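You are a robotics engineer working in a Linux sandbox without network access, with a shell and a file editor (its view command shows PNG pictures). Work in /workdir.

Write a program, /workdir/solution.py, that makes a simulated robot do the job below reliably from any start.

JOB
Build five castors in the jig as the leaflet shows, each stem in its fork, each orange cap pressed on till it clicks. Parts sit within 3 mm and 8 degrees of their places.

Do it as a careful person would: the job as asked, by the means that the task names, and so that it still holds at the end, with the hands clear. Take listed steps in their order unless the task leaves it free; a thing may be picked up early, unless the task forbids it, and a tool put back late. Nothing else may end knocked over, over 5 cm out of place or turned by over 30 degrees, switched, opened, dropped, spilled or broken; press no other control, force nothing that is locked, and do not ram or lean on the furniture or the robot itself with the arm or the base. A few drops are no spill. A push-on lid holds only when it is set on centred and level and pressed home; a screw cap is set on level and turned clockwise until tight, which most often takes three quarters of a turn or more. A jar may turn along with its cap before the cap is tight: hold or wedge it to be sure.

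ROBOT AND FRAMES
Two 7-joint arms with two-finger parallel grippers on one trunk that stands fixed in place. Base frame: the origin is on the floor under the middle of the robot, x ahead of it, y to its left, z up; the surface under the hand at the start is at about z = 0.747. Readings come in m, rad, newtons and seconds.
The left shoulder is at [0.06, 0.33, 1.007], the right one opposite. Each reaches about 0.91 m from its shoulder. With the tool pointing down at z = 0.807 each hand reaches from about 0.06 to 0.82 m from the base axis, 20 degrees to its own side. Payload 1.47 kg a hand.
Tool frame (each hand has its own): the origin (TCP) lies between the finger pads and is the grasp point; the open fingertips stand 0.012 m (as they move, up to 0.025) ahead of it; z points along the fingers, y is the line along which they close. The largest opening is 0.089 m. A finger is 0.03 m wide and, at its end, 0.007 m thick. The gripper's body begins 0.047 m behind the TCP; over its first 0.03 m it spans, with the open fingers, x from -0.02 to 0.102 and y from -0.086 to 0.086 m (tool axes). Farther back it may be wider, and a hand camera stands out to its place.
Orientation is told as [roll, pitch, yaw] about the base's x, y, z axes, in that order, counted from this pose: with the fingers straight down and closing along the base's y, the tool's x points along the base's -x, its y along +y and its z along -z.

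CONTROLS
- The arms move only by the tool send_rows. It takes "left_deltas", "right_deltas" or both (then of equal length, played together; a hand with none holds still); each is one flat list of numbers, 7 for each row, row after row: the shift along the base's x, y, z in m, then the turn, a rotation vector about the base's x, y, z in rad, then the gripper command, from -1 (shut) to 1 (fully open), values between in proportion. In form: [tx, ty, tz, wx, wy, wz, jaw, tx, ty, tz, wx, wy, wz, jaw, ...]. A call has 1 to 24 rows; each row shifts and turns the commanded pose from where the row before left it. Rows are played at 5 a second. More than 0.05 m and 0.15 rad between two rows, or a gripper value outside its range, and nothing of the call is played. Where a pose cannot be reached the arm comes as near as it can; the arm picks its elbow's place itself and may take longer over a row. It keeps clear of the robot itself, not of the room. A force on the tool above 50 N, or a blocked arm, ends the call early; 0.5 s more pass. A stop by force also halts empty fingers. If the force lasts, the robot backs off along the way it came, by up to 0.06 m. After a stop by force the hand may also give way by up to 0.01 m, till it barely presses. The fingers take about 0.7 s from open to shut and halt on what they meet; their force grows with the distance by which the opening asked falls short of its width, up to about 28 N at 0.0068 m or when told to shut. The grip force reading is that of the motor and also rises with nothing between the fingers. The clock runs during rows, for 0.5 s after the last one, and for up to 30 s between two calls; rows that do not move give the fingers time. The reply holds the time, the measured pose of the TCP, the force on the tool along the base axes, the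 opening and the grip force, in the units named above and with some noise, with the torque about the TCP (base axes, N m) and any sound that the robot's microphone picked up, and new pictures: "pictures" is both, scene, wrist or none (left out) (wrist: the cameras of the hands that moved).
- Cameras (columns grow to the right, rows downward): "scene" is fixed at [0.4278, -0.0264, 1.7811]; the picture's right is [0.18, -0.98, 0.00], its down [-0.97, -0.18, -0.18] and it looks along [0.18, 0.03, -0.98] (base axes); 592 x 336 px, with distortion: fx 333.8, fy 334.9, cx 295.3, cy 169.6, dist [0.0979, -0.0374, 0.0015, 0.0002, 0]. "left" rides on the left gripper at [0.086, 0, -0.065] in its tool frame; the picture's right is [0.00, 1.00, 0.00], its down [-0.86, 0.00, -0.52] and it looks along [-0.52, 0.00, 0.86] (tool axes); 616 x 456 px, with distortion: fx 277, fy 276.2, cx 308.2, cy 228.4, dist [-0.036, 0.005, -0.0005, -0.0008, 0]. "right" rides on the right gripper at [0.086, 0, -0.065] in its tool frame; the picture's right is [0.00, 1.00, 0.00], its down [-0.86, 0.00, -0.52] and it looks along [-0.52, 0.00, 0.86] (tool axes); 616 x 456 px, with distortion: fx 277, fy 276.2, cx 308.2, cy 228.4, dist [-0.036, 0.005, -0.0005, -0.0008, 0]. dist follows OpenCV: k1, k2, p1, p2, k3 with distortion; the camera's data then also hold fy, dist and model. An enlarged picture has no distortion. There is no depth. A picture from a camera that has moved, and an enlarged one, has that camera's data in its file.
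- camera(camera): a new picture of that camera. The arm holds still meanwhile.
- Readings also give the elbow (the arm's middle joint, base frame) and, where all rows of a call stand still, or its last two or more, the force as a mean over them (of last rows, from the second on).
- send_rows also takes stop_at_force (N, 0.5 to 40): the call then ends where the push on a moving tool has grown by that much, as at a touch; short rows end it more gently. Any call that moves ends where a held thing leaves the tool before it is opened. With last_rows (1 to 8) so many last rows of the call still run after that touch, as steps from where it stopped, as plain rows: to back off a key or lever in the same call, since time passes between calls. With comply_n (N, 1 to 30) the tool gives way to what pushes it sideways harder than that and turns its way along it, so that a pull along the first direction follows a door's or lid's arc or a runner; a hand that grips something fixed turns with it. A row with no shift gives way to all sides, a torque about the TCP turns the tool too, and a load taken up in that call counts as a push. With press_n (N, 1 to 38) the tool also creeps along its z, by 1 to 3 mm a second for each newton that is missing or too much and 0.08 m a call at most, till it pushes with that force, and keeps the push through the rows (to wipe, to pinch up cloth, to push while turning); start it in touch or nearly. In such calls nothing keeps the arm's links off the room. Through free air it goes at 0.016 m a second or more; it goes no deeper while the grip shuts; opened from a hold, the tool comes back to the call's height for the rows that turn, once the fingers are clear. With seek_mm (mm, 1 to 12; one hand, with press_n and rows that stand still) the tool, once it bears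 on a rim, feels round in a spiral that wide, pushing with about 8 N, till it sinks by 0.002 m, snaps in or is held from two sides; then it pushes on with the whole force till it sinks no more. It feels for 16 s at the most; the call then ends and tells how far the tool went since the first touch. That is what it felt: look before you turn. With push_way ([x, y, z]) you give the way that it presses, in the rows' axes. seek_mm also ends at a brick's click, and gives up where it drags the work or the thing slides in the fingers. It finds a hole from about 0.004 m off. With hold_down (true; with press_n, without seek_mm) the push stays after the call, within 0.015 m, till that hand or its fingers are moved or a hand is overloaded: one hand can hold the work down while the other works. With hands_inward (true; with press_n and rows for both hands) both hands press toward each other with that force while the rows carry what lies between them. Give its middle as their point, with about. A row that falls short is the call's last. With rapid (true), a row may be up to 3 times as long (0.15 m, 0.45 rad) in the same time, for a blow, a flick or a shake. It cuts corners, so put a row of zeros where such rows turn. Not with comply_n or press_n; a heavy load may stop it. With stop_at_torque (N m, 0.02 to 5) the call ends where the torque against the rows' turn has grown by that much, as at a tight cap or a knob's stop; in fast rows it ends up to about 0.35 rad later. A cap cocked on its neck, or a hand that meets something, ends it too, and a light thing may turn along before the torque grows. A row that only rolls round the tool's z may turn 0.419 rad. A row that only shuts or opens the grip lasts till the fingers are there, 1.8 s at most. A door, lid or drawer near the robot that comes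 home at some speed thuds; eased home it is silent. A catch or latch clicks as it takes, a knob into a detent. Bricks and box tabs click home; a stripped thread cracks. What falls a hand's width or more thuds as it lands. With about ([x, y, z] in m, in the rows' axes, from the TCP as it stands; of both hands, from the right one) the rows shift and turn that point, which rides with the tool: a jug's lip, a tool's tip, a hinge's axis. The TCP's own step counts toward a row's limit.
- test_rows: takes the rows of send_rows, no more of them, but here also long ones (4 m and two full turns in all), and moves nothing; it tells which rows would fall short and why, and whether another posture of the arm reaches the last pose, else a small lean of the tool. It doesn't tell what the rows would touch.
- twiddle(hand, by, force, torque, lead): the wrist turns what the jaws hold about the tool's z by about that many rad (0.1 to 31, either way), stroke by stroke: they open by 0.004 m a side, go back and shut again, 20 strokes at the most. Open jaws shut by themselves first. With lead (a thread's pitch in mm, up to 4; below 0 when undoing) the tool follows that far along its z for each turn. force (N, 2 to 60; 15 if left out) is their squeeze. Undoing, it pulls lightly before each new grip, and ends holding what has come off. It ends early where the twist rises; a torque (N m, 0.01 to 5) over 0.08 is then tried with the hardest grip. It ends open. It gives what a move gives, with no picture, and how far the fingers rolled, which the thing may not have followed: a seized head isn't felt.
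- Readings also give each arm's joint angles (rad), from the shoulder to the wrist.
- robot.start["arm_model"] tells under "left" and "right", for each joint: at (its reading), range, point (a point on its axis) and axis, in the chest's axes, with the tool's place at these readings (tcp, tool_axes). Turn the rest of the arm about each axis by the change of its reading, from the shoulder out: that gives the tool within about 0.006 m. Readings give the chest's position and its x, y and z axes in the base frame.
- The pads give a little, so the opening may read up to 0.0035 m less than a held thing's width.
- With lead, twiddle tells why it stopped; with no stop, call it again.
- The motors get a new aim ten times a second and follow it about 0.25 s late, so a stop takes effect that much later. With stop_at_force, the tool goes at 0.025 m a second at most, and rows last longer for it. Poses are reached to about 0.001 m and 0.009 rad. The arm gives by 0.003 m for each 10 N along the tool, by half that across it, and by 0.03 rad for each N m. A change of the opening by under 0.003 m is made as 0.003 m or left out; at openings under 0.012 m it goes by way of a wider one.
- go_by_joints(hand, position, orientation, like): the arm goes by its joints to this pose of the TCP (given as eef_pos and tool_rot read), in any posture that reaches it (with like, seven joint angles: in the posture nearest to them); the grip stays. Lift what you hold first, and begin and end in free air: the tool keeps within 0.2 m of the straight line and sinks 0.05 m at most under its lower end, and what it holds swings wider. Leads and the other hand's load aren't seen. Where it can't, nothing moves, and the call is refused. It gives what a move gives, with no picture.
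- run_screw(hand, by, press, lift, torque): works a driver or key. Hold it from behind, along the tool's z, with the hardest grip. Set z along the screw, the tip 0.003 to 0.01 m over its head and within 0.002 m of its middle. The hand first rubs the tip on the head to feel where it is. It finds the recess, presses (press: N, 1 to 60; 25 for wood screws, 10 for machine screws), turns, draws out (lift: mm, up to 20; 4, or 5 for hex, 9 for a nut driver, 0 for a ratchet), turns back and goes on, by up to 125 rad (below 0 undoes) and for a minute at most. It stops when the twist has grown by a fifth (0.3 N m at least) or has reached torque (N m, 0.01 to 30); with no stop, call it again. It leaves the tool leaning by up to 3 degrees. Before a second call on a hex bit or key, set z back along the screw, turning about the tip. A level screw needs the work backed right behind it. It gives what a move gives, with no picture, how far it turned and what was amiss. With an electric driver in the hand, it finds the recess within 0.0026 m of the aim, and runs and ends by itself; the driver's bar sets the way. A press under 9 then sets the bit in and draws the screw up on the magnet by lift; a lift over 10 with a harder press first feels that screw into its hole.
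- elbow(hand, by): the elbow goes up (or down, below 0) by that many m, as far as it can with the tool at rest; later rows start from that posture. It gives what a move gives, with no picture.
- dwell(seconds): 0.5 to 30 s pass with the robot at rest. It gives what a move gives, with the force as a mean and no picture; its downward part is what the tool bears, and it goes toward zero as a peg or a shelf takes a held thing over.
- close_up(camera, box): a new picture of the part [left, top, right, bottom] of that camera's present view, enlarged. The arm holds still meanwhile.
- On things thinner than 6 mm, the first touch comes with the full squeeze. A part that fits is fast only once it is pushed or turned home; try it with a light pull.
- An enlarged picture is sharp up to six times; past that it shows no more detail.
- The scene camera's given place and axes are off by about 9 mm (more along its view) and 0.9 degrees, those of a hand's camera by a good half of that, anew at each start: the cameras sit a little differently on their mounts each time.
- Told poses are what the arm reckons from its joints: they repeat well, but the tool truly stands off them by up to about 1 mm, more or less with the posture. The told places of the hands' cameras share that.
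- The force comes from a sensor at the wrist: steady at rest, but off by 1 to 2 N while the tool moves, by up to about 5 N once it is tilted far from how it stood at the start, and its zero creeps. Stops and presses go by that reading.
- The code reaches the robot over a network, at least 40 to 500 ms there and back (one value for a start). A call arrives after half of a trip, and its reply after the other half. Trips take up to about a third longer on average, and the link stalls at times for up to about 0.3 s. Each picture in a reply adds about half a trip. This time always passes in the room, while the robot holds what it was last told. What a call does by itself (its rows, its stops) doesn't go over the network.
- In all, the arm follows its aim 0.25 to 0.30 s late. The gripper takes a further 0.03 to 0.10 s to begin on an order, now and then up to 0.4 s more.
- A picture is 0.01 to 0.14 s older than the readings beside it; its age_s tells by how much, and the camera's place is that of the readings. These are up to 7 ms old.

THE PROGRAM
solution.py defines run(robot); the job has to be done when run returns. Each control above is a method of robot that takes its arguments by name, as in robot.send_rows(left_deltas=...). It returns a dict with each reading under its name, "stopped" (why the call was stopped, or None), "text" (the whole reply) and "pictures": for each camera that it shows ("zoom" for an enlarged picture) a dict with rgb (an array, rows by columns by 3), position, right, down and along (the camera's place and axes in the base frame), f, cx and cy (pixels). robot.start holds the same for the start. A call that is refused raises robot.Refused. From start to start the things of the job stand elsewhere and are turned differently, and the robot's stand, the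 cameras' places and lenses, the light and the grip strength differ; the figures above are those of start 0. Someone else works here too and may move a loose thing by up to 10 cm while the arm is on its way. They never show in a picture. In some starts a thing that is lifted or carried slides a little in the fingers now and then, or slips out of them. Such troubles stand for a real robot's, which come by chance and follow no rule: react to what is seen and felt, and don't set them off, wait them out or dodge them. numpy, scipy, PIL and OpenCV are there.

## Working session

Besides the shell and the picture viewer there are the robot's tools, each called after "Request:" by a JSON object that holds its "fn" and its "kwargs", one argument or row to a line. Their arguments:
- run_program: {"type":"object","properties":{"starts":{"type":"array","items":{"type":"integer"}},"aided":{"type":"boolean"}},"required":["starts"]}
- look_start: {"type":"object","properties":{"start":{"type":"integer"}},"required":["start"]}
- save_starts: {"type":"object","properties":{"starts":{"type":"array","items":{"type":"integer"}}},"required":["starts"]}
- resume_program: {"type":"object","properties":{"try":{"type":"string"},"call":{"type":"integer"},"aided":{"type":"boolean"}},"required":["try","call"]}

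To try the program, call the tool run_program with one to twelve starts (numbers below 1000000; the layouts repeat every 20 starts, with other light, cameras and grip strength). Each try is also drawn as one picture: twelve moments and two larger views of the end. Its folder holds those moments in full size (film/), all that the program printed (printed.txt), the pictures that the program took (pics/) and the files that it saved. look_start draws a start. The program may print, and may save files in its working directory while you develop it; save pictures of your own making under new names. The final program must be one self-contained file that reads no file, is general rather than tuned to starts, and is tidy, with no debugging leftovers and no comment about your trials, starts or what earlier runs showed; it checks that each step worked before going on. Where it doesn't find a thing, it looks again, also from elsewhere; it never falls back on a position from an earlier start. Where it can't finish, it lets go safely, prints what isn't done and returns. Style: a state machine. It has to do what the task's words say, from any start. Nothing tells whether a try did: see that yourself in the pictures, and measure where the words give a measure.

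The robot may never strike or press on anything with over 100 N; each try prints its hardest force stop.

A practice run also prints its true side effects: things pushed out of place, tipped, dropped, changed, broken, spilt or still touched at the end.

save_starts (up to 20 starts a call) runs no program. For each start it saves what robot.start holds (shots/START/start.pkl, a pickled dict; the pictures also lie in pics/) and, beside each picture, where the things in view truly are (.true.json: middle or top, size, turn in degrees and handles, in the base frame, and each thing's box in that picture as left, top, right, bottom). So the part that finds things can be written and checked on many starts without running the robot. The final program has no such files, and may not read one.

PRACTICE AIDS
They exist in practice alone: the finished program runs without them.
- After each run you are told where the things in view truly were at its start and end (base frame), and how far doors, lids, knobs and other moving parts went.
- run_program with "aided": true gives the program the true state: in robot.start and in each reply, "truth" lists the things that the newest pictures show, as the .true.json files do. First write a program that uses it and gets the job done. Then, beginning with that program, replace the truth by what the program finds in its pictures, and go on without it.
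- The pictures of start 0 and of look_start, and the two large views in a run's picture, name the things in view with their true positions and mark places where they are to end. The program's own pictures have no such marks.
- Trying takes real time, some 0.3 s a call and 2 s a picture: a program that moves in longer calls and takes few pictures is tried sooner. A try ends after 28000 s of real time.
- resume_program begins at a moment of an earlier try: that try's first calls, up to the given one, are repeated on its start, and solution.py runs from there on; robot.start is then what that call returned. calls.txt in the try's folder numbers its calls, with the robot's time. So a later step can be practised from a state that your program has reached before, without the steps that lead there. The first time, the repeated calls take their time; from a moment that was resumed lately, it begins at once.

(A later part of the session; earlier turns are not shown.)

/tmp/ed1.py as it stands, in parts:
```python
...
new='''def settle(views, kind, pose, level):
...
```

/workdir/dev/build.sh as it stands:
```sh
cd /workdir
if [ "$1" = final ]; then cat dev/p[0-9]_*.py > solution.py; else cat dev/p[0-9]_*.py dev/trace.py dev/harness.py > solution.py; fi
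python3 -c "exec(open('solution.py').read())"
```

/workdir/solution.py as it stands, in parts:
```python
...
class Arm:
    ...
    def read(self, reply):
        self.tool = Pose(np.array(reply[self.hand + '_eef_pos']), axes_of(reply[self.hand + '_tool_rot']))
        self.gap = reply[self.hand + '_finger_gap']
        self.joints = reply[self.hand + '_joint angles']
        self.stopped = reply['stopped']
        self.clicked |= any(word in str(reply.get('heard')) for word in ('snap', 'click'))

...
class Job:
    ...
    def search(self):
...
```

Request:
{"fn": "run_program", "kwargs": {
  "starts": [101,104,105,106,107,108],
  "aided": true
}}

```text
start 101: the program ran to its end; ended at 1513 s after 667 calls; force stops 0; side effects: none; picture: runs/038_start101/film.png
truly, at the start (base frame, m): axle wheel middle [0.489, 0.158, 0.777], turned -90.0 degrees; castor body middle [0.496, -0.218, 0.767], turned -180.0 degrees; plain wheel middle [0.491, 0.234, 0.756], turned -86.0 degrees; axle wheel middle [0.566, 0.164, 0.777], turned -82.0 degrees; castor body middle [0.576, -0.218, 0.767], turned -180.0 degrees; plain wheel middle [0.564, 0.251, 0.756], turned -89.0 degrees; axle wheel middle [0.64, 0.175, 0.777], turned -85.0 degrees; castor body middle [0.656, -0.218, 0.767], turned -180.0 degrees; plain wheel middle [0.663, 0.25, 0.756], turned -92.0 degrees; axle wheel middle [0.739, 0.164, 0.777], turned -91.0 degrees; castor body middle [0.736, -0.218, 0.767], turned -180.0 degrees; plain wheel middle [0.745, 0.249, 0.756], turned -82.0 degrees; axle wheel middle [0.813, 0.164, 0.777], turned -85.0 degrees; castor body middle [0.816, -0.218, 0.767], turned -180.0 degrees; plain wheel middle [0.815, 0.243, 0.756], turned -90.0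 degrees; axle cap middle [0.513, -0.292, 0.753], turned -92.0 degrees
truly, at the end (base frame, m): axle wheel middle [0.505, -0.104, 0.781], turned -107.0 degrees; castor body middle [0.526, -0.103, 0.777], turned -91.0 degrees; plain wheel middle [0.505, -0.104, 0.794], turned -78.0 degrees; axle wheel middle [0.61, -0.062, 0.781], turned -89.0 degrees; castor body middle [0.525, 0.067, 0.777], turned -90.0 degrees; plain wheel middle [0.61, -0.062, 0.794], turned -88.0 degrees; axle wheel middle [0.505, 0.066, 0.781], turned -21.0 degrees; castor body middle [0.631, 0.024, 0.777], turned -91.0 degrees; plain wheel middle [0.505, -0.02, 0.794], turned -92.0 degrees; axle wheel middle [0.505, -0.019, 0.781], turned -110.0 degrees; castor body middle [0.525, -0.018, 0.777], turned -90.0 degrees; plain wheel middle [0.61, 0.023, 0.794], turned -82.0 degrees; axle wheel middle [0.61, 0.023, 0.781], turned -93.0 degrees; castor body middle [0.63, -0.061, 0.777], turned -90.0 degrees; plain wheel middle [0.505, 0.066, 0.794], turned -91.0 degrees; axle cap middle [0.505, 0.066, 0.808], turned -55.0 degrees

start 104: the program ran to its end; ended at 1529 s after 655 calls; force stops 0; side effects: none; picture: runs/038_start104/film.png
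truly, at the start (base frame, m): axle wheel middle [0.505, 0.161, 0.777], turned -93.0 degrees; castor body middle [0.496, -0.218, 0.767], turned -180.0 degrees; plain wheel middle [0.487, 0.235, 0.756], turned -86.0 degrees; axle wheel middle [0.581, 0.163, 0.777], turned -88.0 degrees; castor body middle [0.576, -0.218, 0.767], turned -180.0 degrees; plain wheel middle [0.577, 0.237, 0.756], turned -87.0 degrees; axle wheel middle [0.65, 0.158, 0.777], turned -89.0 degrees; castor body middle [0.656, -0.218, 0.767], turned -180.0 degrees; plain wheel middle [0.661, 0.251, 0.756], turned -85.0 degrees; axle wheel middle [0.738, 0.158, 0.777], turned -86.0 degrees; castor body middle [0.736, -0.218, 0.767], turned -180.0 degrees; plain wheel middle [0.745, 0.24, 0.756], turned -103.0 degrees; axle wheel middle [0.815, 0.163, 0.777], turned -90.0 degrees; castor body middle [0.816, -0.218, 0.767], turned -180.0 degrees; plain wheel middle [0.82, 0.236, 0.756], turned -84.0 degrees; axle cap middle [0.497, -0.294, 0.753], turned -98.0 degrees
truly, at the end (base frame, m): axle wheel middle [0.505, -0.105, 0.781], turned -111.0 degrees; castor body middle [0.524, 0.067, 0.777], turned -90.0 degrees; plain wheel middle [0.505, -0.105, 0.794], turned -105.0 degrees; axle wheel middle [0.611, -0.062, 0.781], turned -53.0 degrees; castor body middle [0.63, 0.024, 0.777], turned -89.0 degrees; plain wheel middle [0.61, -0.062, 0.794], turned -80.0 degrees; axle wheel middle [0.505, -0.019, 0.781], turned -111.0 degrees; castor body middle [0.525, -0.018, 0.777], turned -90.0 degrees; plain wheel middle [0.505, -0.019, 0.794], turned -86.0 degrees; axle wheel middle [0.61, 0.022, 0.781], turned -98.0 degrees; castor body middle [0.631, -0.06, 0.777], turned -90.0 degrees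; plain wheel middle [0.61, 0.023, 0.794], turned -101.0 degrees; axle wheel middle [0.504, 0.065, 0.781], turned -98.0 degrees; castor body middle [0.525, -0.103, 0.777], turned -89.0 degrees; plain wheel middle [0.504, 0.065, 0.794], turned -62.0 degrees; axle cap middle [0.504, 0.065, 0.808], turned -59.0 degrees

start 105: the program ran to its end; ended at 1394 s after 663 calls; force stops 0; side effects: none; picture: runs/038_start105/film.png
truly, at the start (base frame, m): axle wheel middle [0.496, 0.162, 0.777], turned -103.0 degrees; castor body middle [0.496, -0.218, 0.767], turned -180.0 degrees; plain wheel middle [0.488, 0.25, 0.756], turned -88.0 degrees; axle wheel middle [0.579, 0.17, 0.777], turned -112.0 degrees; castor body middle [0.576, -0.218, 0.767], turned -180.0 degrees; plain wheel middle [0.586, 0.254, 0.756], turned -91.0 degrees; axle wheel middle [0.654, 0.167, 0.777], turned -86.0 degrees; castor body middle [0.656, -0.218, 0.767], turned -180.0 degrees; plain wheel middle [0.655, 0.243, 0.756], turned -90.0 degrees; axle wheel middle [0.736, 0.157, 0.777], turned -90.0 degrees; castor body middle [0.736, -0.218, 0.767], turned -180.0 degrees; plain wheel middle [0.74, 0.243, 0.756], turned -97.0 degrees; axle wheel middle [0.807, 0.169, 0.777], turned -84.0 degrees; castor body middle [0.816, -0.218, 0.767], turned -180.0 degrees; plain wheel middle [0.815, 0.243, 0.756], turned -90.0 degrees; axle cap middle [0.528, -0.291, 0.753], turned -108.0 degrees
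truly, at the end (base frame, m): axle wheel middle [0.506, -0.105, 0.781], turned -123.0 degrees; castor body middle [0.526, 0.067, 0.777], turned -91.0 degrees; plain wheel middle [0.506, -0.105, 0.794], turned -73.0 degrees; axle wheel middle [0.609, -0.062, 0.781], turned -132.0 degrees; castor body middle [0.631, 0.024, 0.777], turned -90.0 degrees; plain wheel middle [0.61, -0.062, 0.794], turned -88.0 degrees; axle wheel middle [0.506, -0.02, 0.781], turned -109.0 degrees; castor body middle [0.526, -0.018, 0.777], turned -90.0 degrees; plain wheel middle [0.505, -0.02, 0.794], turned -85.0 degrees; axle wheel middle [0.611, 0.023, 0.781], turned -105.0 degrees; castor body middle [0.63, -0.061, 0.777], turned -90.0 degrees; plain wheel middle [0.61, 0.023, 0.794], turned -98.0 degrees; axle wheel middle [0.505, 0.066, 0.781], turned 43.0 degrees; castor body middle [0.526, -0.104, 0.777], turned -91.0 degrees; plain wheel middle [0.505, 0.066, 0.794], turned -83.0 degrees; axle cap middle [0.505, 0.066, 0.808], turned -70.0 degrees

start 106: the program ran to its end; ended at 1514 s after 672 calls; force stops 0; side effects: none; picture: runs/038_start106/film.png
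truly, at the start (base frame, m): axle wheel middle [0.503, 0.153, 0.777], turned -91.0 degrees; castor body middle [0.496, -0.218, 0.767], turned -180.0 degrees; plain wheel middle [0.5, 0.239, 0.756], turned -92.0 degrees; axle wheel middle [0.573, 0.153, 0.777], turned -89.0 degrees; castor body middle [0.576, -0.218, 0.767], turned -180.0 degrees; plain wheel middle [0.57, 0.242, 0.756], turned -99.0 degrees; axle wheel middle [0.67, 0.162, 0.777], turned -90.0 degrees; castor body middle [0.656, -0.218, 0.767], turned -180.0 degrees; plain wheel middle [0.66, 0.238, 0.756], turned -94.0 degrees; axle wheel middle [0.747, 0.16, 0.777], turned -85.0 degrees; castor body middle [0.736, -0.218, 0.767], turned -180.0 degrees; plain wheel middle [0.734, 0.24, 0.756], turned -72.0 degrees; axle wheel middle [0.815, 0.163, 0.777], turned -90.0 degrees; castor body middle [0.816, -0.218, 0.767], turned -180.0 degrees; plain wheel middle [0.816, 0.252, 0.756], turned -84.0 degrees; axle cap middle [0.543, -0.291, 0.753], turned -102.0 degrees
truly, at the end (base frame, m): axle wheel middle [0.505, -0.105, 0.781], turned -115.0 degrees; castor body middle [0.526, 0.067, 0.777], turned -91.0 degrees; plain wheel middle [0.505, -0.105, 0.794], turned -148.0 degrees; axle wheel middle [0.505, 0.066, 0.781], turned -64.0 degrees; castor body middle [0.63, 0.024, 0.777], turned -91.0 degrees; plain wheel middle [0.61, -0.062, 0.794], turned -101.0 degrees; axle wheel middle [0.61, -0.062, 0.781], turned -114.0 degrees; castor body middle [0.525, -0.019, 0.777], turned -90.0 degrees; plain wheel middle [0.505, -0.02, 0.794], turned -95.0 degrees; axle wheel middle [0.505, -0.02, 0.781], turned -117.0 degrees; castor body middle [0.631, -0.061, 0.777], turned -91.0 degrees; plain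 wheel middle [0.61, 0.023, 0.794], turned -72.0 degrees; axle wheel middle [0.61, 0.023, 0.781], turned -102.0 degrees; castor body middle [0.525, -0.104, 0.777], turned -90.0 degrees; plain wheel middle [0.505, 0.066, 0.794], turned -77.0 degrees; axle cap middle [0.505, 0.066, 0.808], turned -63.0 degrees

start 107: the program ran to its end; ended at 1793 s after 733 calls; force stops 0; side effects: none; picture: runs/038_start107/film.png
truly, at the start (base frame, m): axle wheel middle [0.496, 0.168, 0.777], turned -89.0 degrees; castor body middle [0.496, -0.218, 0.767], turned -180.0 degrees; plain wheel middle [0.484, 0.239, 0.756], turned -88.0 degrees; axle wheel middle [0.566, 0.169, 0.777], turned -102.0 degrees; castor body middle [0.576, -0.218, 0.767], turned -180.0 degrees; plain wheel middle [0.584, 0.244, 0.756], turned -92.0 degrees; axle wheel middle [0.645, 0.166, 0.777], turned -91.0 degrees; castor body middle [0.656, -0.218, 0.767], turned -180.0 degrees; plain wheel middle [0.655, 0.243, 0.756], turned -88.0 degrees; axle wheel middle [0.741, 0.164, 0.777], turned -108.0 degrees; castor body middle [0.736, -0.218, 0.767], turned -180.0 degrees; plain wheel middle [0.745, 0.246, 0.756], turned -92.0 degrees; axle wheel middle [0.815, 0.163, 0.777], turned -90.0 degrees; castor body middle [0.816, -0.218, 0.767], turned -180.0 degrees; plain wheel middle [0.815, 0.243, 0.756], turned -90.0 degrees; axle cap middle [0.506, -0.288, 0.753], turned -93.0 degrees
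truly, at the end (base frame, m): axle wheel middle [0.505, -0.105, 0.781], turned -110.0 degrees; castor body middle [0.525, -0.104, 0.777], turned -90.0 degrees; plain wheel middle [0.505, -0.104, 0.794], turned -80.0 degrees; axle wheel middle [0.611, -0.062, 0.781], turned -118.0 degrees; castor body middle [0.526, 0.067, 0.777], turned -90.0 degrees; plain wheel middle [0.611, -0.062, 0.794], turned -92.0 degrees; axle wheel middle [0.505, -0.019, 0.781], turned -114.0 degrees; castor body middle [0.63, 0.024, 0.777], turned -90.0 degrees; plain wheel middle [0.505, -0.019, 0.794], turned -89.0 degrees; axle wheel middle [0.61, 0.023, 0.781], turned -119.0 degrees; castor body middle [0.526, -0.018, 0.777], turned -90.0 degrees; plain wheel middle [0.61, 0.023, 0.794], turned -94.0 degrees; axle wheel middle [0.505, 0.066, 0.781], turned -98.0 degrees; castor body middle [0.631, -0.061, 0.777], turned -91.0 degrees; plain wheel middle [0.506, 0.066, 0.794], turned -73.0 degrees; axle cap middle [0.505, 0.066, 0.808], turned -63.0 degrees

start 108: the program ran to its end; ended at 2046 s after 825 calls; force stops 0; side effects: none; picture: runs/038_start108/film.png
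truly, at the start (base frame, m): axle wheel middle [0.492, 0.171, 0.777], turned -87.0 degrees; castor body middle [0.496, -0.218, 0.767], turned -180.0 degrees; plain wheel middle [0.497, 0.247, 0.756], turned -90.0 degrees; axle wheel middle [0.561, 0.175, 0.777], turned -87.0 degrees; castor body middle [0.576, -0.218, 0.767], turned -180.0 degrees; plain wheel middle [0.575, 0.243, 0.756], turned -90.0 degrees; axle wheel middle [0.634, 0.175, 0.777], turned -95.0 degrees; castor body middle [0.656, -0.218, 0.767], turned -180.0 degrees; plain wheel middle [0.641, 0.251, 0.756], turned -93.0 degrees; axle wheel middle [0.72, 0.176, 0.777], turned -90.0 degrees; castor body middle [0.736, -0.218, 0.767], turned -180.0 degrees; plain wheel middle [0.735, 0.243, 0.756], turned -90.0 degrees; axle wheel middle [0.794, 0.151, 0.777], turned -90.0 degrees; castor body middle [0.816, -0.218, 0.767], turned -180.0 degrees; plain wheel middle [0.811, 0.244, 0.756], turned -74.0 degrees; axle cap middle [0.527, -0.305, 0.753], turned -91.0 degrees
truly, at the end (base frame, m): axle wheel middle [0.506, -0.105, 0.781], turned -105.0 degrees; castor body middle [0.525, 0.067, 0.777], turned -90.0 degrees; plain wheel middle [0.506, -0.105, 0.794], turned -82.0 degrees; axle wheel middle [0.505, 0.066, 0.781], turned 44.0 degrees; castor body middle [0.631, 0.025, 0.777], turned -90.0 degrees; plain wheel middle [0.61, -0.062, 0.794], turned -90.0 degrees; axle wheel middle [0.61, -0.062, 0.781], turned -117.0 degrees; castor body middle [0.526, -0.018, 0.777], turned -90.0 degrees; plain wheel middle [0.505, -0.02, 0.794], turned -99.0 degrees; axle wheel middle [0.505, -0.02, 0.781], turned -112.0 degrees; castor body middle [0.631, -0.06, 0.777], turned -90.0 degrees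; plain wheel middle [0.61, 0.023, 0.794], turned -85.0 degrees; axle wheel middle [0.61, 0.023, 0.781], turned -173.0 degrees; castor body middle [0.526, -0.103, 0.777], turned -90.0 degrees; plain wheel middle [0.505, 0.065, 0.794], turned -71.0 degrees; axle cap middle [0.505, 0.066, 0.808], turned -52.0 degrees
```

```bash
cd /workdir; for r in runs/038_*; do echo == $r; grep -E "DROP|: |END|review|Not done" $r/out.txt | grep -v "went since" | cut -c1-110; done; sh dev/build.sh final; awk 'length>120' solution.py; python3 -m pyflakes solution.py 2>&1 | head; python3 - <<'E'
import ast,re,collections
src=open('/workdir/solution.py').read(); t=ast.parse(src)
names=set()
for n in ast.walk(t):
    if isinstance(n,(ast.FunctionDef,ast.ClassDef)): names.add(n.name)
    if isinstance(n,ast.Name) and isinstance(n.ctx,ast.Store): names.add(n.id)
    if isinstance(n,ast.Attribute) and isinstance(n.ctx,ast.Store): names.add(n.attr)
    if isinstance(n,ast.alias): names.add(n.asname or n.name)
c=collections.Counter(re.findall(r'\w+',src))
print([n for n in names if c[n]<2]); print(len(src.splitlines()))
print([l for l in src.splitlines() if re.search(r'open\(|truth|pickle|print\(',l)])
E
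```

```text
== runs/038_start101
DROP axle wheel #99 [507 -16 879]
axle wheel: it slipped out of the fingers
axle wheel: laid down, to be taken anew
DROP body #226 [504  34 858]
body: it slipped out of the fingers
   #302 t659.8 heard: thud
DROP body #303 [ 639 -119  860]
body: it slipped out of the fingers
review 0.95/0.2 0.83/0.2 0.88/1.0 0.80/0.5 1.00/1.2
END t1512 [4, 4, 4, 4, 4] 5
== runs/038_start104
DROP axle wheel #53 [505  92 878]
axle wheel: it slipped out of the fingers
DROP axle wheel #96 [599  13 880]
axle wheel: it slipped out of the fingers
DROP body #330 [ 619 -142  862]
body: it slipped out of the fingers
body: laid down, to be taken anew
review 0.95/0.6 0.88/0.5 0.94/0.1 0.93/0.5 0.93/0.6
END t1529 [4, 4, 4, 4, 4] 5
== runs/038_start105
DROP axle wheel #147 [484  56 881]
axle wheel: it slipped out of the fingers
   #256 t482.3 stopped in row 7 (right hand): the held thing left the tool; the commanded pose is now the meas
body: it slipped out of the fingers
DROP plain wheel #391 [605 157 850]
plain wheel: it slipped out of the fingers
DROP cap #559 [ 647 -130  852]
cap: it slipped out of the fingers
review 0.69/1.0 0.58/0.8 0.55/1.7 0.72/1.0 0.70/1.4
END t1393 [4, 4, 4, 4, 4] 4
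== runs/038_start106
DROP axle wheel #78 [610 -57 881]
axle wheel: it slipped out of the fingers
axle wheel: laid down, to be taken anew
axle wheel: it is not where it was
DROP body #264 [611  30 862]
body: it slipped out of the fingers
body: laid down, to be taken anew
DROP plain wheel #412 [504   4 853]
plain wheel: it slipped out of the fingers
review 0.88/0.7 0.80/0.4 0.80/1.0 0.79/0.2 0.77/1.3
END t1513 [4, 4, 4, 4, 4] 7
== runs/038_start107
DROP body #181 [502  20 861]
body: it slipped out of the fingers
body: laid down, to be taken anew
DROP body #326 [ 746 -157  860]
body: it slipped out of the fingers
   #362 t879.7 stopped in row 5 (right hand): the held thing left the tool; the commanded pose is now the meas
body: it slipped out of the fingers
   #504 t1213.2 stopped in row 10 (left hand): the held thing left the tool; the commanded pose is now the mea
plain wheel: it slipped out of the fingers
DROP cap #633 [ 671 -190  852]
cap: it slipped out of the fingers
cap: laid down, to be taken anew
review 0.93/0.6 0.95/0.3 0.95/1.0 0.98/0.9 0.96/1.0
END t1793 [4, 4, 4, 4, 4] 9
== runs/038_start108
   #74 t156.7 stopped in row 10 (left hand): the held thing left the tool; the commanded pose is now the measu
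axle wheel: it slipped out of the fingers
DROP axle wheel #192 [740 114 881]
axle wheel: it slipped out of the fingers
DROP plain wheel #416 [632  63 851]
plain wheel: it slipped out of the fingers
DROP cap #525 [610  26 854]
cap: it slipped out of the fingers
cap: it is not between the fingers
   #599 t1346.0 stopped in row 6 (right hand): the held thing left the tool; the commanded pose is now the mea
cap: it slipped out of the fingers
cap: laid down, to be taken anew
cap: the fingertips did not meet it
cap: drawn into the open, to be taken there
review 0.78/0.5 0.79/0.1 0.72/1.0 0.67/0.3 0.79/1.1
END t2045 [4, 4, 4, 4, 4] 10
python3.13: No module named pyflakes
['choose', '__call__', 'drag', 'hand_over', 'put_down', 'prepare', 'carry', 'finish', 'release', 'inspect', 'review', '__post_init__', '__matmul__', 'press', 'approach']
1784
['def ways_into_the_open(arm, part, obstacles):', '    for way in ways_into_the_open(arm, part, obstacles) if tools else []:', "        print(f'{self.part.kind.name}: {what}')", "            print(f'Not done: the cap of castor {self.seat + 1} is on, but has not clicked')", "                print(f'Not done: castor {seat + 1} does not stand right in the jig')", "                print(f'Not done: the stem of castor {seat + 1} is not in its fork')", "                print(f'Not done: castor {seat + 1} lacks its', ', '.join(kind.name for kind in LEAFLET[count:]))"]
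```

Request:
{"fn": "run_program", "kwargs": {
  "starts": [109,110,111,112,113,114,115,116,117,118,119,120]
}}

```text
start 109: the program ran to its end; ended at 1011 s after 514 calls; force stops 0; side effects: none; picture: runs/039_start109/film.png
truly, at the start (base frame, m): axle wheel middle [0.496, 0.172, 0.777], turned -87.0 degrees; castor body middle [0.496, -0.218, 0.767], turned -180.0 degrees; plain wheel middle [0.504, 0.25, 0.756], turned -88.0 degrees; axle wheel middle [0.572, 0.164, 0.777], turned -84.0 degrees; castor body middle [0.576, -0.218, 0.767], turned -180.0 degrees; plain wheel middle [0.589, 0.248, 0.756], turned -88.0 degrees; axle wheel middle [0.645, 0.153, 0.777], turned -92.0 degrees; castor body middle [0.656, -0.218, 0.767], turned -180.0 degrees; plain wheel middle [0.656, 0.245, 0.756], turned -89.0 degrees; axle wheel middle [0.73, 0.163, 0.777], turned -80.0 degrees; castor body middle [0.736, -0.218, 0.767], turned -180.0 degrees; plain wheel middle [0.726, 0.241, 0.756], turned -97.0 degrees; axle wheel middle [0.815, 0.163, 0.777], turned -90.0 degrees; castor body middle [0.816, -0.218, 0.767], turned -180.0 degrees; plain wheel middle [0.815, 0.243, 0.756], turned -90.0 degrees; axle cap middle [0.502, -0.299, 0.753], turned -81.0 degrees
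truly, at the end (base frame, m): axle wheel middle [0.505, -0.105, 0.781], turned -112.0 degrees; castor body middle [0.526, 0.067, 0.777], turned -91.0 degrees; plain wheel middle [0.506, -0.105, 0.794], turned -82.0 degrees; axle wheel middle [0.61, -0.062, 0.781], turned -97.0 degrees; castor body middle [0.63, 0.024, 0.777], turned -90.0 degrees; plain wheel middle [0.61, -0.062, 0.794], turned -92.0 degrees; axle wheel middle [0.505, -0.019, 0.781], turned -113.0 degrees; castor body middle [0.526, -0.018, 0.777], turned -90.0 degrees; plain wheel middle [0.505, -0.02, 0.794], turned -89.0 degrees; axle wheel middle [0.609, 0.023, 0.781], turned -95.0 degrees; castor body middle [0.63, -0.061, 0.777], turned -91.0 degrees; plain wheel middle [0.609, 0.023, 0.794], turned -98.0 degrees; axle wheel middle [0.505, 0.066, 0.781], turned -99.0 degrees; castor body middle [0.526, -0.104, 0.777], turned -90.0 degrees; plain wheel middle [0.505, 0.065, 0.794], turned -90.0 degrees; axle cap middle [0.505, 0.066, 0.808], turned -43.0 degrees

start 110: the program ran to its end; ended at 1063 s after 524 calls; force stops 0; side effects: none; picture: runs/039_start110/film.png
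truly, at the start (base frame, m): axle wheel middle [0.494, 0.168, 0.777], turned -87.0 degrees; castor body middle [0.496, -0.218, 0.767], turned -180.0 degrees; plain wheel middle [0.49, 0.237, 0.756], turned -85.0 degrees; axle wheel middle [0.582, 0.166, 0.777], turned -96.0 degrees; castor body middle [0.576, -0.218, 0.767], turned -180.0 degrees; plain wheel middle [0.565, 0.245, 0.756], turned -89.0 degrees; axle wheel middle [0.657, 0.171, 0.777], turned -96.0 degrees; castor body middle [0.656, -0.218, 0.767], turned -180.0 degrees; plain wheel middle [0.646, 0.244, 0.756], turned -96.0 degrees; axle wheel middle [0.741, 0.169, 0.777], turned -90.0 degrees; castor body middle [0.736, -0.218, 0.767], turned -180.0 degrees; plain wheel middle [0.724, 0.242, 0.756], turned -90.0 degrees; axle wheel middle [0.815, 0.163, 0.777], turned -90.0 degrees; castor body middle [0.816, -0.218, 0.767], turned -180.0 degrees; plain wheel middle [0.815, 0.237, 0.756], turned -91.0 degrees; axle cap middle [0.497, -0.296, 0.753], turned -84.0 degrees
truly, at the end (base frame, m): axle wheel middle [0.505, -0.104, 0.781], turned -109.0 degrees; castor body middle [0.525, 0.066, 0.777], turned -90.0 degrees; plain wheel middle [0.505, -0.104, 0.794], turned -79.0 degrees; axle wheel middle [0.61, -0.062, 0.781], turned -113.0 degrees; castor body middle [0.631, 0.024, 0.777], turned -90.0 degrees; plain wheel middle [0.611, -0.062, 0.794], turned -90.0 degrees; axle wheel middle [0.505, -0.019, 0.781], turned -115.0 degrees; castor body middle [0.526, -0.018, 0.777], turned -90.0 degrees; plain wheel middle [0.506, -0.02, 0.794], turned -99.0 degrees; axle wheel middle [0.61, 0.023, 0.781], turned -105.0 degrees; castor body middle [0.631, -0.061, 0.777], turned -90.0 degrees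; plain wheel middle [0.61, 0.023, 0.794], turned -90.0 degrees; axle wheel middle [0.505, 0.065, 0.781], turned -99.0 degrees; castor body middle [0.526, -0.103, 0.777], turned -91.0 degrees; plain wheel middle [0.505, 0.065, 0.794], turned -85.0 degrees; axle cap middle [0.505, 0.065, 0.808], turned -47.0 degrees
body: it slipped out of the fingers

start 111: the program ran to its end; ended at 1047 s after 515 calls; force stops 0; side effects: none; picture: runs/039_start111/film.png
truly, at the start (base frame, m): axle wheel middle [0.507, 0.167, 0.777], turned -93.0 degrees; castor body middle [0.496, -0.218, 0.767], turned -180.0 degrees; plain wheel middle [0.502, 0.248, 0.756], turned -92.0 degrees; axle wheel middle [0.587, 0.165, 0.777], turned -87.0 degrees; castor body middle [0.576, -0.218, 0.767], turned -180.0 degrees; plain wheel middle [0.579, 0.254, 0.756], turned -89.0 degrees; axle wheel middle [0.657, 0.166, 0.777], turned -83.0 degrees; castor body middle [0.656, -0.218, 0.767], turned -180.0 degrees; plain wheel middle [0.654, 0.243, 0.756], turned -97.0 degrees; axle wheel middle [0.748, 0.171, 0.777], turned -85.0 degrees; castor body middle [0.736, -0.218, 0.767], turned -180.0 degrees; plain wheel middle [0.748, 0.25, 0.756], turned -89.0 degrees; axle wheel middle [0.815, 0.163, 0.777], turned -90.0 degrees; castor body middle [0.816, -0.218, 0.767], turned -180.0 degrees; plain wheel middle [0.824, 0.237, 0.756], turned -92.0 degrees; axle cap middle [0.535, -0.304, 0.753], turned -96.0 degrees
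truly, at the end (base frame, m): axle wheel middle [0.506, -0.105, 0.781], turned -110.0 degrees; castor body middle [0.526, 0.067, 0.777], turned -90.0 degrees; plain wheel middle [0.506, -0.105, 0.794], turned -83.0 degrees; axle wheel middle [0.61, -0.062, 0.781], turned -110.0 degrees; castor body middle [0.631, 0.024, 0.777], turned -91.0 degrees; plain wheel middle [0.61, -0.062, 0.794], turned -90.0 degrees; axle wheel middle [0.505, -0.02, 0.781], turned -101.0 degrees; castor body middle [0.525, -0.018, 0.777], turned -90.0 degrees; plain wheel middle [0.505, -0.019, 0.794], turned -99.0 degrees; axle wheel middle [0.61, 0.023, 0.781], turned -98.0 degrees; castor body middle [0.63, -0.061, 0.777], turned -91.0 degrees; plain wheel middle [0.61, 0.023, 0.794], turned -86.0 degrees; axle wheel middle [0.505, 0.065, 0.781], turned -99.0 degrees; castor body middle [0.526, -0.103, 0.777], turned -89.0 degrees; plain wheel middle [0.506, 0.065, 0.794], turned -92.0 degrees; axle cap middle [0.505, 0.065, 0.808], turned -58.0 degrees

start 112: the program ran to its end; ended at 1260 s after 605 calls; force stops 0; side effects: none; picture: runs/039_start112/film.png
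truly, at the start (base frame, m): axle wheel middle [0.495, 0.163, 0.777], turned -90.0 degrees; castor body middle [0.496, -0.218, 0.767], turned 180.0 degrees; plain wheel middle [0.493, 0.241, 0.756], turned -86.0 degrees; axle wheel middle [0.567, 0.171, 0.777], turned -96.0 degrees; castor body middle [0.576, -0.218, 0.767], turned 180.0 degrees; plain wheel middle [0.563, 0.245, 0.756], turned -97.0 degrees; axle wheel middle [0.656, 0.159, 0.777], turned -100.0 degrees; castor body middle [0.656, -0.218, 0.767], turned 180.0 degrees; plain wheel middle [0.645, 0.25, 0.756], turned -96.0 degrees; axle wheel middle [0.742, 0.154, 0.777], turned -87.0 degrees; castor body middle [0.736, -0.218, 0.767], turned 180.0 degrees; plain wheel middle [0.734, 0.223, 0.756], turned -89.0 degrees; axle wheel middle [0.81, 0.174, 0.777], turned -94.0 degrees; castor body middle [0.816, -0.218, 0.767], turned 180.0 degrees; plain wheel middle [0.807, 0.248, 0.756], turned -76.0 degrees; axle cap middle [0.544, -0.29, 0.753], turned -105.0 degrees
truly, at the end (base frame, m): axle wheel middle [0.505, -0.105, 0.781], turned -113.0 degrees; castor body middle [0.526, 0.066, 0.777], turned -90.0 degrees; plain wheel middle [0.505, -0.105, 0.794], turned -79.0 degrees; axle wheel middle [0.61, -0.062, 0.781], turned -120.0 degrees; castor body middle [0.63, 0.024, 0.777], turned -91.0 degrees; plain wheel middle [0.61, -0.062, 0.794], turned -106.0 degrees; axle wheel middle [0.505, -0.02, 0.781], turned -112.0 degrees; castor body middle [0.525, -0.019, 0.777], turned -91.0 degrees; plain wheel middle [0.505, -0.02, 0.794], turned -98.0 degrees; axle wheel middle [0.61, 0.023, 0.781], turned -102.0 degrees; castor body middle [0.631, -0.061, 0.777], turned -90.0 degrees; plain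 wheel middle [0.61, 0.023, 0.794], turned -90.0 degrees; axle wheel middle [0.505, 0.065, 0.781], turned -105.0 degrees; castor body middle [0.526, -0.104, 0.777], turned -90.0 degrees; plain wheel middle [0.506, 0.065, 0.794], turned -62.0 degrees; axle cap middle [0.505, 0.065, 0.808], turned -56.0 degrees
axle wheel: it slipped out of the fingers
axle wheel: it slipped out of the fingers
cap: it slipped out of the fingers
cap: laid down, to be taken anew

start 113: the program ran to its end; ended at 1006 s after 509 calls; force stops 0; side effects: none; picture: runs/039_start113/film.png
truly, at the start (base frame, m): axle wheel middle [0.498, 0.164, 0.777], turned -88.0 degrees; castor body middle [0.496, -0.218, 0.767], turned 180.0 degrees; plain wheel middle [0.489, 0.248, 0.756], turned -86.0 degrees; axle wheel middle [0.586, 0.176, 0.777], turned -84.0 degrees; castor body middle [0.576, -0.218, 0.767], turned 180.0 degrees; plain wheel middle [0.573, 0.25, 0.756], turned -85.0 degrees; axle wheel middle [0.667, 0.177, 0.777], turned -91.0 degrees; castor body middle [0.656, -0.218, 0.767], turned 180.0 degrees; plain wheel middle [0.66, 0.248, 0.756], turned -93.0 degrees; axle wheel middle [0.745, 0.152, 0.777], turned -89.0 degrees; castor body middle [0.736, -0.218, 0.767], turned 180.0 degrees; plain wheel middle [0.735, 0.238, 0.756], turned -91.0 degrees; axle wheel middle [0.815, 0.163, 0.777], turned -90.0 degrees; castor body middle [0.816, -0.218, 0.767], turned 180.0 degrees; plain wheel middle [0.818, 0.245, 0.756], turned -91.0 degrees; axle cap middle [0.521, -0.293, 0.753], turned -107.0 degrees
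truly, at the end (base frame, m): axle wheel middle [0.505, -0.105, 0.781], turned -110.0 degrees; castor body middle [0.526, 0.066, 0.777], turned -91.0 degrees; plain wheel middle [0.505, -0.105, 0.794], turned -79.0 degrees; axle wheel middle [0.61, -0.063, 0.781], turned -107.0 degrees; castor body middle [0.631, 0.024, 0.777], turned -90.0 degrees; plain wheel middle [0.61, -0.063, 0.794], turned -84.0 degrees; axle wheel middle [0.505, -0.02, 0.781], turned -107.0 degrees; castor body middle [0.525, -0.018, 0.777], turned -90.0 degrees; plain wheel middle [0.505, -0.019, 0.794], turned -95.0 degrees; axle wheel middle [0.611, 0.023, 0.781], turned -104.0 degrees; castor body middle [0.631, -0.061, 0.777], turned -90.0 degrees; plain wheel middle [0.611, 0.023, 0.794], turned -89.0 degrees; axle wheel middle [0.505, 0.065, 0.781], turned -93.0 degrees; castor body middle [0.525, -0.103, 0.777], turned -89.0 degrees; plain wheel middle [0.506, 0.066, 0.794], turned -77.0 degrees; axle cap middle [0.505, 0.065, 0.808], turned -70.0 degrees

start 114: the program ran to its end; ended at 1232 s after 541 calls; force stops 0; side effects: none; picture: runs/039_start114/film.png
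truly, at the start (base frame, m): axle wheel middle [0.501, 0.169, 0.777], turned -84.0 degrees; castor body middle [0.496, -0.218, 0.767], turned -180.0 degrees; plain wheel middle [0.497, 0.24, 0.756], turned -93.0 degrees; axle wheel middle [0.585, 0.153, 0.777], turned -92.0 degrees; castor body middle [0.576, -0.218, 0.767], turned -180.0 degrees; plain wheel middle [0.576, 0.221, 0.756], turned -93.0 degrees; axle wheel middle [0.663, 0.166, 0.777], turned -100.0 degrees; castor body middle [0.656, -0.218, 0.767], turned -180.0 degrees; plain wheel middle [0.661, 0.244, 0.756], turned -90.0 degrees; axle wheel middle [0.743, 0.159, 0.777], turned -93.0 degrees; castor body middle [0.736, -0.218, 0.767], turned -180.0 degrees; plain wheel middle [0.737, 0.229, 0.756], turned -89.0 degrees; axle wheel middle [0.815, 0.163, 0.777], turned -90.0 degrees; castor body middle [0.816, -0.218, 0.767], turned -180.0 degrees; plain wheel middle [0.809, 0.239, 0.756], turned -100.0 degrees; axle cap middle [0.495, -0.29, 0.753], turned -76.0 degrees
truly, at the end (base frame, m): axle wheel middle [0.505, -0.105, 0.781], turned -100.0 degrees; castor body middle [0.525, 0.067, 0.777], turned -90.0 degrees; plain wheel middle [0.505, -0.105, 0.794], turned -88.0 degrees; axle wheel middle [0.61, -0.062, 0.781], turned -105.0 degrees; castor body middle [0.63, 0.024, 0.777], turned -90.0 degrees; plain wheel middle [0.61, -0.062, 0.794], turned -81.0 degrees; axle wheel middle [0.506, -0.02, 0.781], turned -122.0 degrees; castor body middle [0.526, -0.018, 0.777], turned -90.0 degrees; plain wheel middle [0.506, -0.02, 0.794], turned -90.0 degrees; axle wheel middle [0.61, 0.023, 0.781], turned -108.0 degrees; castor body middle [0.63, -0.061, 0.777], turned -90.0 degrees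; plain wheel middle [0.61, 0.023, 0.794], turned -90.0 degrees; axle wheel middle [0.505, 0.066, 0.781], turned -94.0 degrees; castor body middle [0.526, -0.104, 0.777], turned -90.0 degrees; plain wheel middle [0.505, 0.066, 0.794], turned -94.0 degrees; axle cap middle [0.505, 0.066, 0.808], turned -61.0 degrees
plain wheel: it is not between the fingers

start 115: the program ran to its end; ended at 1174 s after 508 calls; force stops 0; side effects: none; picture: runs/039_start115/film.png
truly, at the start (base frame, m): axle wheel middle [0.499, 0.166, 0.777], turned -94.0 degrees; castor body middle [0.496, -0.218, 0.767], turned -180.0 degrees; plain wheel middle [0.499, 0.242, 0.756], turned -91.0 degrees; axle wheel middle [0.573, 0.159, 0.777], turned -85.0 degrees; castor body middle [0.576, -0.218, 0.767], turned -180.0 degrees; plain wheel middle [0.586, 0.239, 0.756], turned -100.0 degrees; axle wheel middle [0.663, 0.152, 0.777], turned -89.0 degrees; castor body middle [0.656, -0.218, 0.767], turned -180.0 degrees; plain wheel middle [0.664, 0.241, 0.756], turned -92.0 degrees; axle wheel middle [0.739, 0.167, 0.777], turned -85.0 degrees; castor body middle [0.736, -0.218, 0.767], turned -180.0 degrees; plain wheel middle [0.747, 0.243, 0.756], turned -89.0 degrees; axle wheel middle [0.815, 0.163, 0.777], turned -90.0 degrees; castor body middle [0.816, -0.218, 0.767], turned -180.0 degrees; plain wheel middle [0.815, 0.243, 0.756], turned -90.0 degrees; axle cap middle [0.504, -0.305, 0.753], turned -98.0 degrees
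truly, at the end (base frame, m): axle wheel middle [0.505, -0.104, 0.781], turned -116.0 degrees; castor body middle [0.526, 0.067, 0.777], turned -90.0 degrees; plain wheel middle [0.505, -0.104, 0.794], turned -84.0 degrees; axle wheel middle [0.61, -0.062, 0.781], turned -100.0 degrees; castor body middle [0.63, 0.025, 0.777], turned -90.0 degrees; plain wheel middle [0.61, -0.062, 0.794], turned -92.0 degrees; axle wheel middle [0.505, -0.019, 0.781], turned -112.0 degrees; castor body middle [0.526, -0.018, 0.777], turned -90.0 degrees; plain wheel middle [0.505, -0.019, 0.794], turned -91.0 degrees; axle wheel middle [0.61, 0.023, 0.781], turned -99.0 degrees; castor body middle [0.63, -0.061, 0.777], turned -91.0 degrees; plain wheel middle [0.61, 0.023, 0.794], turned -88.0 degrees; axle wheel middle [0.505, 0.066, 0.781], turned -94.0 degrees; castor body middle [0.526, -0.103, 0.777], turned -90.0 degrees; plain wheel middle [0.505, 0.066, 0.794], turned -91.0 degrees; axle cap middle [0.505, 0.066, 0.808], turned -60.0 degrees

start 116: the program ran to its end; ended at 999 s after 506 calls; force stops 0; side effects: none; picture: runs/039_start116/film.png
truly, at the start (base frame, m): axle wheel middle [0.505, 0.163, 0.777], turned -96.0 degrees; castor body middle [0.496, -0.218, 0.767], turned -180.0 degrees; plain wheel middle [0.508, 0.237, 0.756], turned -88.0 degrees; axle wheel middle [0.577, 0.171, 0.777], turned -89.0 degrees; castor body middle [0.576, -0.218, 0.767], turned -180.0 degrees; plain wheel middle [0.575, 0.243, 0.756], turned -90.0 degrees; axle wheel middle [0.652, 0.176, 0.777], turned -93.0 degrees; castor body middle [0.656, -0.218, 0.767], turned -180.0 degrees; plain wheel middle [0.65, 0.247, 0.756], turned -91.0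 degrees; axle wheel middle [0.733, 0.17, 0.777], turned -94.0 degrees; castor body middle [0.736, -0.218, 0.767], turned -180.0 degrees; plain wheel middle [0.723, 0.25, 0.756], turned -92.0 degrees; axle wheel middle [0.803, 0.176, 0.777], turned -88.0 degrees; castor body middle [0.816, -0.218, 0.767], turned -180.0 degrees; plain wheel middle [0.799, 0.245, 0.756], turned -96.0 degrees; axle cap middle [0.536, -0.288, 0.753], turned -85.0 degrees
truly, at the end (base frame, m): axle wheel middle [0.506, -0.105, 0.781], turned -119.0 degrees; castor body middle [0.525, 0.066, 0.777], turned -91.0 degrees; plain wheel middle [0.506, -0.104, 0.794], turned -81.0 degrees; axle wheel middle [0.61, -0.062, 0.781], turned -113.0 degrees; castor body middle [0.63, 0.024, 0.777], turned -89.0 degrees; plain wheel middle [0.61, -0.062, 0.794], turned -92.0 degrees; axle wheel middle [0.505, -0.019, 0.781], turned -116.0 degrees; castor body middle [0.525, -0.018, 0.777], turned -91.0 degrees; plain wheel middle [0.505, -0.02, 0.794], turned -92.0 degrees; axle wheel middle [0.609, 0.023, 0.781], turned -109.0 degrees; castor body middle [0.63, -0.06, 0.777], turned -91.0 degrees; plain wheel middle [0.61, 0.023, 0.794], turned -92.0 degrees; axle wheel middle [0.505, 0.065, 0.781], turned -93.0 degrees; castor body middle [0.526, -0.103, 0.777], turned -90.0 degrees; plain wheel middle [0.505, 0.065, 0.794], turned -88.0 degrees; axle cap middle [0.505, 0.065, 0.808], turned -47.0 degrees

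start 117: the program ran to its end; ended at 1144 s after 525 calls; force stops 0; side effects: none; picture: runs/039_start117/film.png
truly, at the start (base frame, m): axle wheel middle [0.486, 0.16, 0.777], turned -91.0 degrees; castor body middle [0.496, -0.218, 0.767], turned -180.0 degrees; plain wheel middle [0.5, 0.249, 0.756], turned -83.0 degrees; axle wheel middle [0.585, 0.167, 0.777], turned -93.0 degrees; castor body middle [0.576, -0.218, 0.767], turned -180.0 degrees; plain wheel middle [0.572, 0.248, 0.756], turned -87.0 degrees; axle wheel middle [0.663, 0.165, 0.777], turned -89.0 degrees; castor body middle [0.656, -0.218, 0.767], turned -180.0 degrees; plain wheel middle [0.656, 0.237, 0.756], turned -85.0 degrees; axle wheel middle [0.74, 0.166, 0.777], turned -85.0 degrees; castor body middle [0.736, -0.218, 0.767], turned -180.0 degrees; plain wheel middle [0.733, 0.246, 0.756], turned -85.0 degrees; axle wheel middle [0.81, 0.159, 0.777], turned -88.0 degrees; castor body middle [0.816, -0.218, 0.767], turned -180.0 degrees; plain wheel middle [0.806, 0.241, 0.756], turned -87.0 degrees; axle cap middle [0.528, -0.301, 0.753], turned -98.0 degrees
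truly, at the end (base frame, m): axle wheel middle [0.505, -0.105, 0.781], turned -115.0 degrees; castor body middle [0.526, 0.067, 0.777], turned -90.0 degrees; plain wheel middle [0.506, -0.106, 0.794], turned -76.0 degrees; axle wheel middle [0.61, -0.062, 0.781], turned -115.0 degrees; castor body middle [0.631, 0.024, 0.777], turned -90.0 degrees; plain wheel middle [0.61, -0.062, 0.794], turned -79.0 degrees; axle wheel middle [0.505, -0.02, 0.781], turned -113.0 degrees; castor body middle [0.526, -0.019, 0.777], turned -90.0 degrees; plain wheel middle [0.505, -0.02, 0.794], turned -85.0 degrees; axle wheel middle [0.611, 0.023, 0.781], turned -106.0 degrees; castor body middle [0.63, -0.061, 0.777], turned -90.0 degrees; plain wheel middle [0.61, 0.023, 0.794], turned -84.0 degrees; axle wheel middle [0.505, 0.066, 0.781], turned -103.0 degrees; castor body middle [0.526, -0.104, 0.777], turned -89.0 degrees; plain wheel middle [0.505, 0.066, 0.794], turned -64.0 degrees; axle cap middle [0.505, 0.066, 0.808], turned -61.0 degrees
axle wheel: it is not where it was

start 118: the program ran to its end; ended at 1073 s after 525 calls; force stops 0; side effects: none; picture: runs/039_start118/film.png
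truly, at the start (base frame, m): axle wheel middle [0.503, 0.164, 0.777], turned -86.0 degrees; castor body middle [0.496, -0.218, 0.767], turned -180.0 degrees; plain wheel middle [0.484, 0.243, 0.756], turned -89.0 degrees; axle wheel middle [0.586, 0.165, 0.777], turned -89.0 degrees; castor body middle [0.576, -0.218, 0.767], turned -180.0 degrees; plain wheel middle [0.577, 0.249, 0.756], turned -86.0 degrees; axle wheel middle [0.656, 0.161, 0.777], turned -85.0 degrees; castor body middle [0.656, -0.218, 0.767], turned -180.0 degrees; plain wheel middle [0.65, 0.245, 0.756], turned -89.0 degrees; axle wheel middle [0.727, 0.167, 0.777], turned -85.0 degrees; castor body middle [0.736, -0.218, 0.767], turned -180.0 degrees; plain wheel middle [0.728, 0.25, 0.756], turned -90.0 degrees; axle wheel middle [0.808, 0.178, 0.777], turned -91.0 degrees; castor body middle [0.816, -0.218, 0.767], turned -180.0 degrees; plain wheel middle [0.806, 0.25, 0.756], turned -86.0 degrees; axle cap middle [0.499, -0.295, 0.753], turned -76.0 degrees
truly, at the end (base frame, m): axle wheel middle [0.505, -0.105, 0.781], turned -109.0 degrees; castor body middle [0.526, 0.067, 0.777], turned -90.0 degrees; plain wheel middle [0.505, -0.105, 0.794], turned -73.0 degrees; axle wheel middle [0.61, -0.062, 0.781], turned -100.0 degrees; castor body middle [0.631, 0.024, 0.777], turned -89.0 degrees; plain wheel middle [0.611, -0.062, 0.794], turned -85.0 degrees; axle wheel middle [0.505, -0.02, 0.781], turned -103.0 degrees; castor body middle [0.526, -0.019, 0.777], turned -90.0 degrees; plain wheel middle [0.506, -0.02, 0.794], turned -88.0 degrees; axle wheel middle [0.61, 0.023, 0.781], turned -93.0 degrees; castor body middle [0.631, -0.06, 0.777], turned -90.0 degrees;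 plain wheel middle [0.61, 0.023, 0.794], turned -83.0 degrees; axle wheel middle [0.505, 0.066, 0.781], turned -109.0 degrees; castor body middle [0.525, -0.103, 0.777], turned -90.0 degrees; plain wheel middle [0.505, 0.065, 0.794], turned -72.0 degrees; axle cap middle [0.505, 0.066, 0.808], turned -38.0 degrees
axle wheel: it is not where it was

start 119: the program ran to its end; ended at 1077 s after 512 calls; force stops 0; side effects: none; picture: runs/039_start119/film.png
truly, at the start (base frame, m): axle wheel middle [0.5, 0.162, 0.777], turned -103.0 degrees; castor body middle [0.496, -0.218, 0.767], turned -180.0 degrees; plain wheel middle [0.483, 0.233, 0.756], turned -89.0 degrees; axle wheel middle [0.575, 0.163, 0.777], turned -90.0 degrees; castor body middle [0.576, -0.218, 0.767], turned -180.0 degrees; plain wheel middle [0.586, 0.238, 0.756], turned -97.0 degrees; axle wheel middle [0.651, 0.157, 0.777], turned -95.0 degrees; castor body middle [0.656, -0.218, 0.767], turned -180.0 degrees; plain wheel middle [0.656, 0.245, 0.756], turned -94.0 degrees; axle wheel middle [0.72, 0.164, 0.777], turned -91.0 degrees; castor body middle [0.736, -0.218, 0.767], turned -180.0 degrees; plain wheel middle [0.739, 0.248, 0.756], turned -91.0 degrees; axle wheel middle [0.804, 0.155, 0.777], turned -89.0 degrees; castor body middle [0.816, -0.218, 0.767], turned -180.0 degrees; plain wheel middle [0.82, 0.239, 0.756], turned -94.0 degrees; axle cap middle [0.54, -0.292, 0.753], turned -96.0 degrees
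truly, at the end (base frame, m): axle wheel middle [0.505, -0.105, 0.781], turned -124.0 degrees; castor body middle [0.525, 0.067, 0.777], turned -90.0 degrees; plain wheel middle [0.506, -0.105, 0.794], turned -81.0 degrees; axle wheel middle [0.61, -0.062, 0.781], turned -106.0 degrees; castor body middle [0.631, 0.024, 0.777], turned -90.0 degrees; plain wheel middle [0.61, -0.062, 0.794], turned -90.0 degrees; axle wheel middle [0.505, -0.019, 0.781], turned -113.0 degrees; castor body middle [0.526, -0.018, 0.777], turned -91.0 degrees; plain wheel middle [0.505, -0.019, 0.794], turned -96.0 degrees; axle wheel middle [0.61, 0.023, 0.781], turned -106.0 degrees; castor body middle [0.63, -0.061, 0.777], turned -90.0 degrees; plain wheel middle [0.61, 0.023, 0.794], turned -92.0 degrees; axle wheel middle [0.505, 0.065, 0.781], turned -96.0 degrees; castor body middle [0.526, -0.103, 0.777], turned -89.0 degrees; plain wheel middle [0.505, 0.065, 0.794], turned -72.0 degrees; axle cap middle [0.505, 0.065, 0.808], turned -59.0 degrees

start 120: the program ran to its end; ended at 1176 s after 527 calls; force stops 0; side effects: none; picture: runs/039_start120/film.png
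truly, at the start (base frame, m): axle wheel middle [0.5, 0.17, 0.777], turned -88.0 degrees; castor body middle [0.496, -0.218, 0.767], turned -180.0 degrees; plain wheel middle [0.501, 0.245, 0.756], turned -96.0 degrees; axle wheel middle [0.58, 0.159, 0.777], turned -102.0 degrees; castor body middle [0.576, -0.218, 0.767], turned -180.0 degrees; plain wheel middle [0.575, 0.243, 0.756], turned -90.0 degrees; axle wheel middle [0.66, 0.175, 0.777], turned -88.0 degrees; castor body middle [0.656, -0.218, 0.767], turned -180.0 degrees; plain wheel middle [0.654, 0.246, 0.756], turned -93.0 degrees; axle wheel middle [0.735, 0.163, 0.777], turned -90.0 degrees; castor body middle [0.736, -0.218, 0.767], turned -180.0 degrees; plain wheel middle [0.727, 0.248, 0.756], turned -84.0 degrees; axle wheel middle [0.815, 0.163, 0.777], turned -90.0 degrees; castor body middle [0.816, -0.218, 0.767], turned -180.0 degrees; plain wheel middle [0.802, 0.243, 0.756], turned -91.0 degrees; axle cap middle [0.515, -0.302, 0.753], turned -94.0 degrees
truly, at the end (base frame, m): axle wheel middle [0.506, -0.105, 0.781], turned -105.0 degrees; castor body middle [0.525, 0.067, 0.777], turned -91.0 degrees; plain wheel middle [0.505, -0.105, 0.794], turned -90.0 degrees; axle wheel middle [0.61, -0.062, 0.781], turned -113.0 degrees; castor body middle [0.631, 0.024, 0.777], turned -90.0 degrees; plain wheel middle [0.61, -0.062, 0.794], turned -90.0 degrees; axle wheel middle [0.506, -0.02, 0.781], turned -105.0 degrees; castor body middle [0.526, -0.018, 0.777], turned -90.0 degrees; plain wheel middle [0.505, -0.019, 0.794], turned -93.0 degrees; axle wheel middle [0.61, 0.023, 0.781], turned -100.0 degrees; castor body middle [0.631, -0.061, 0.777], turned -90.0 degrees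; plain wheel middle [0.61, 0.023, 0.794], turned -78.0 degrees; axle wheel middle [0.505, 0.066, 0.781], turned -96.0 degrees; castor body middle [0.526, -0.103, 0.777], turned -89.0 degrees; plain wheel middle [0.505, 0.066, 0.794], turned -84.0 degrees; axle cap middle [0.505, 0.066, 0.808], turned -55.0 degrees
```

```bash
cd /workdir; grep -c "Not done" runs/039_*/printed.txt; for r in runs/039_*; do cmp $r/solution.py solution.py; done; python3 - <<'E'
from PIL import Image, ImageDraw
import glob
R=sorted(glob.glob('runs/039_*'))
m=Image.new('RGB',(4*440,3*330))
for i,r in enumerate(R):
    f=sorted(glob.glob(r+'/pics/*.png'))[-2]
    im=Image.open(f).convert('RGB').crop((100,0,520,315)).resize((440,330),Image.LANCZOS)
    ImageDraw.Draw(im).text((5,5),r[-3:],fill=(255,0,0))
    m.paste(im,((i%4)*440,(i//4)*330))
m.save('/tmp/ends039.png')
E
```

```text
runs/039_start109/printed.txt:0
runs/039_start110/printed.txt:0
runs/039_start111/printed.txt:0
runs/039_start112/printed.txt:0
runs/039_start113/printed.txt:0
runs/039_start114/printed.txt:0
runs/039_start115/printed.txt:0
runs/039_start116/printed.txt:0
runs/039_start117/printed.txt:0
runs/039_start118/printed.txt:0
runs/039_start119/printed.txt:0
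runs/039_start120/printed.txt:0
```

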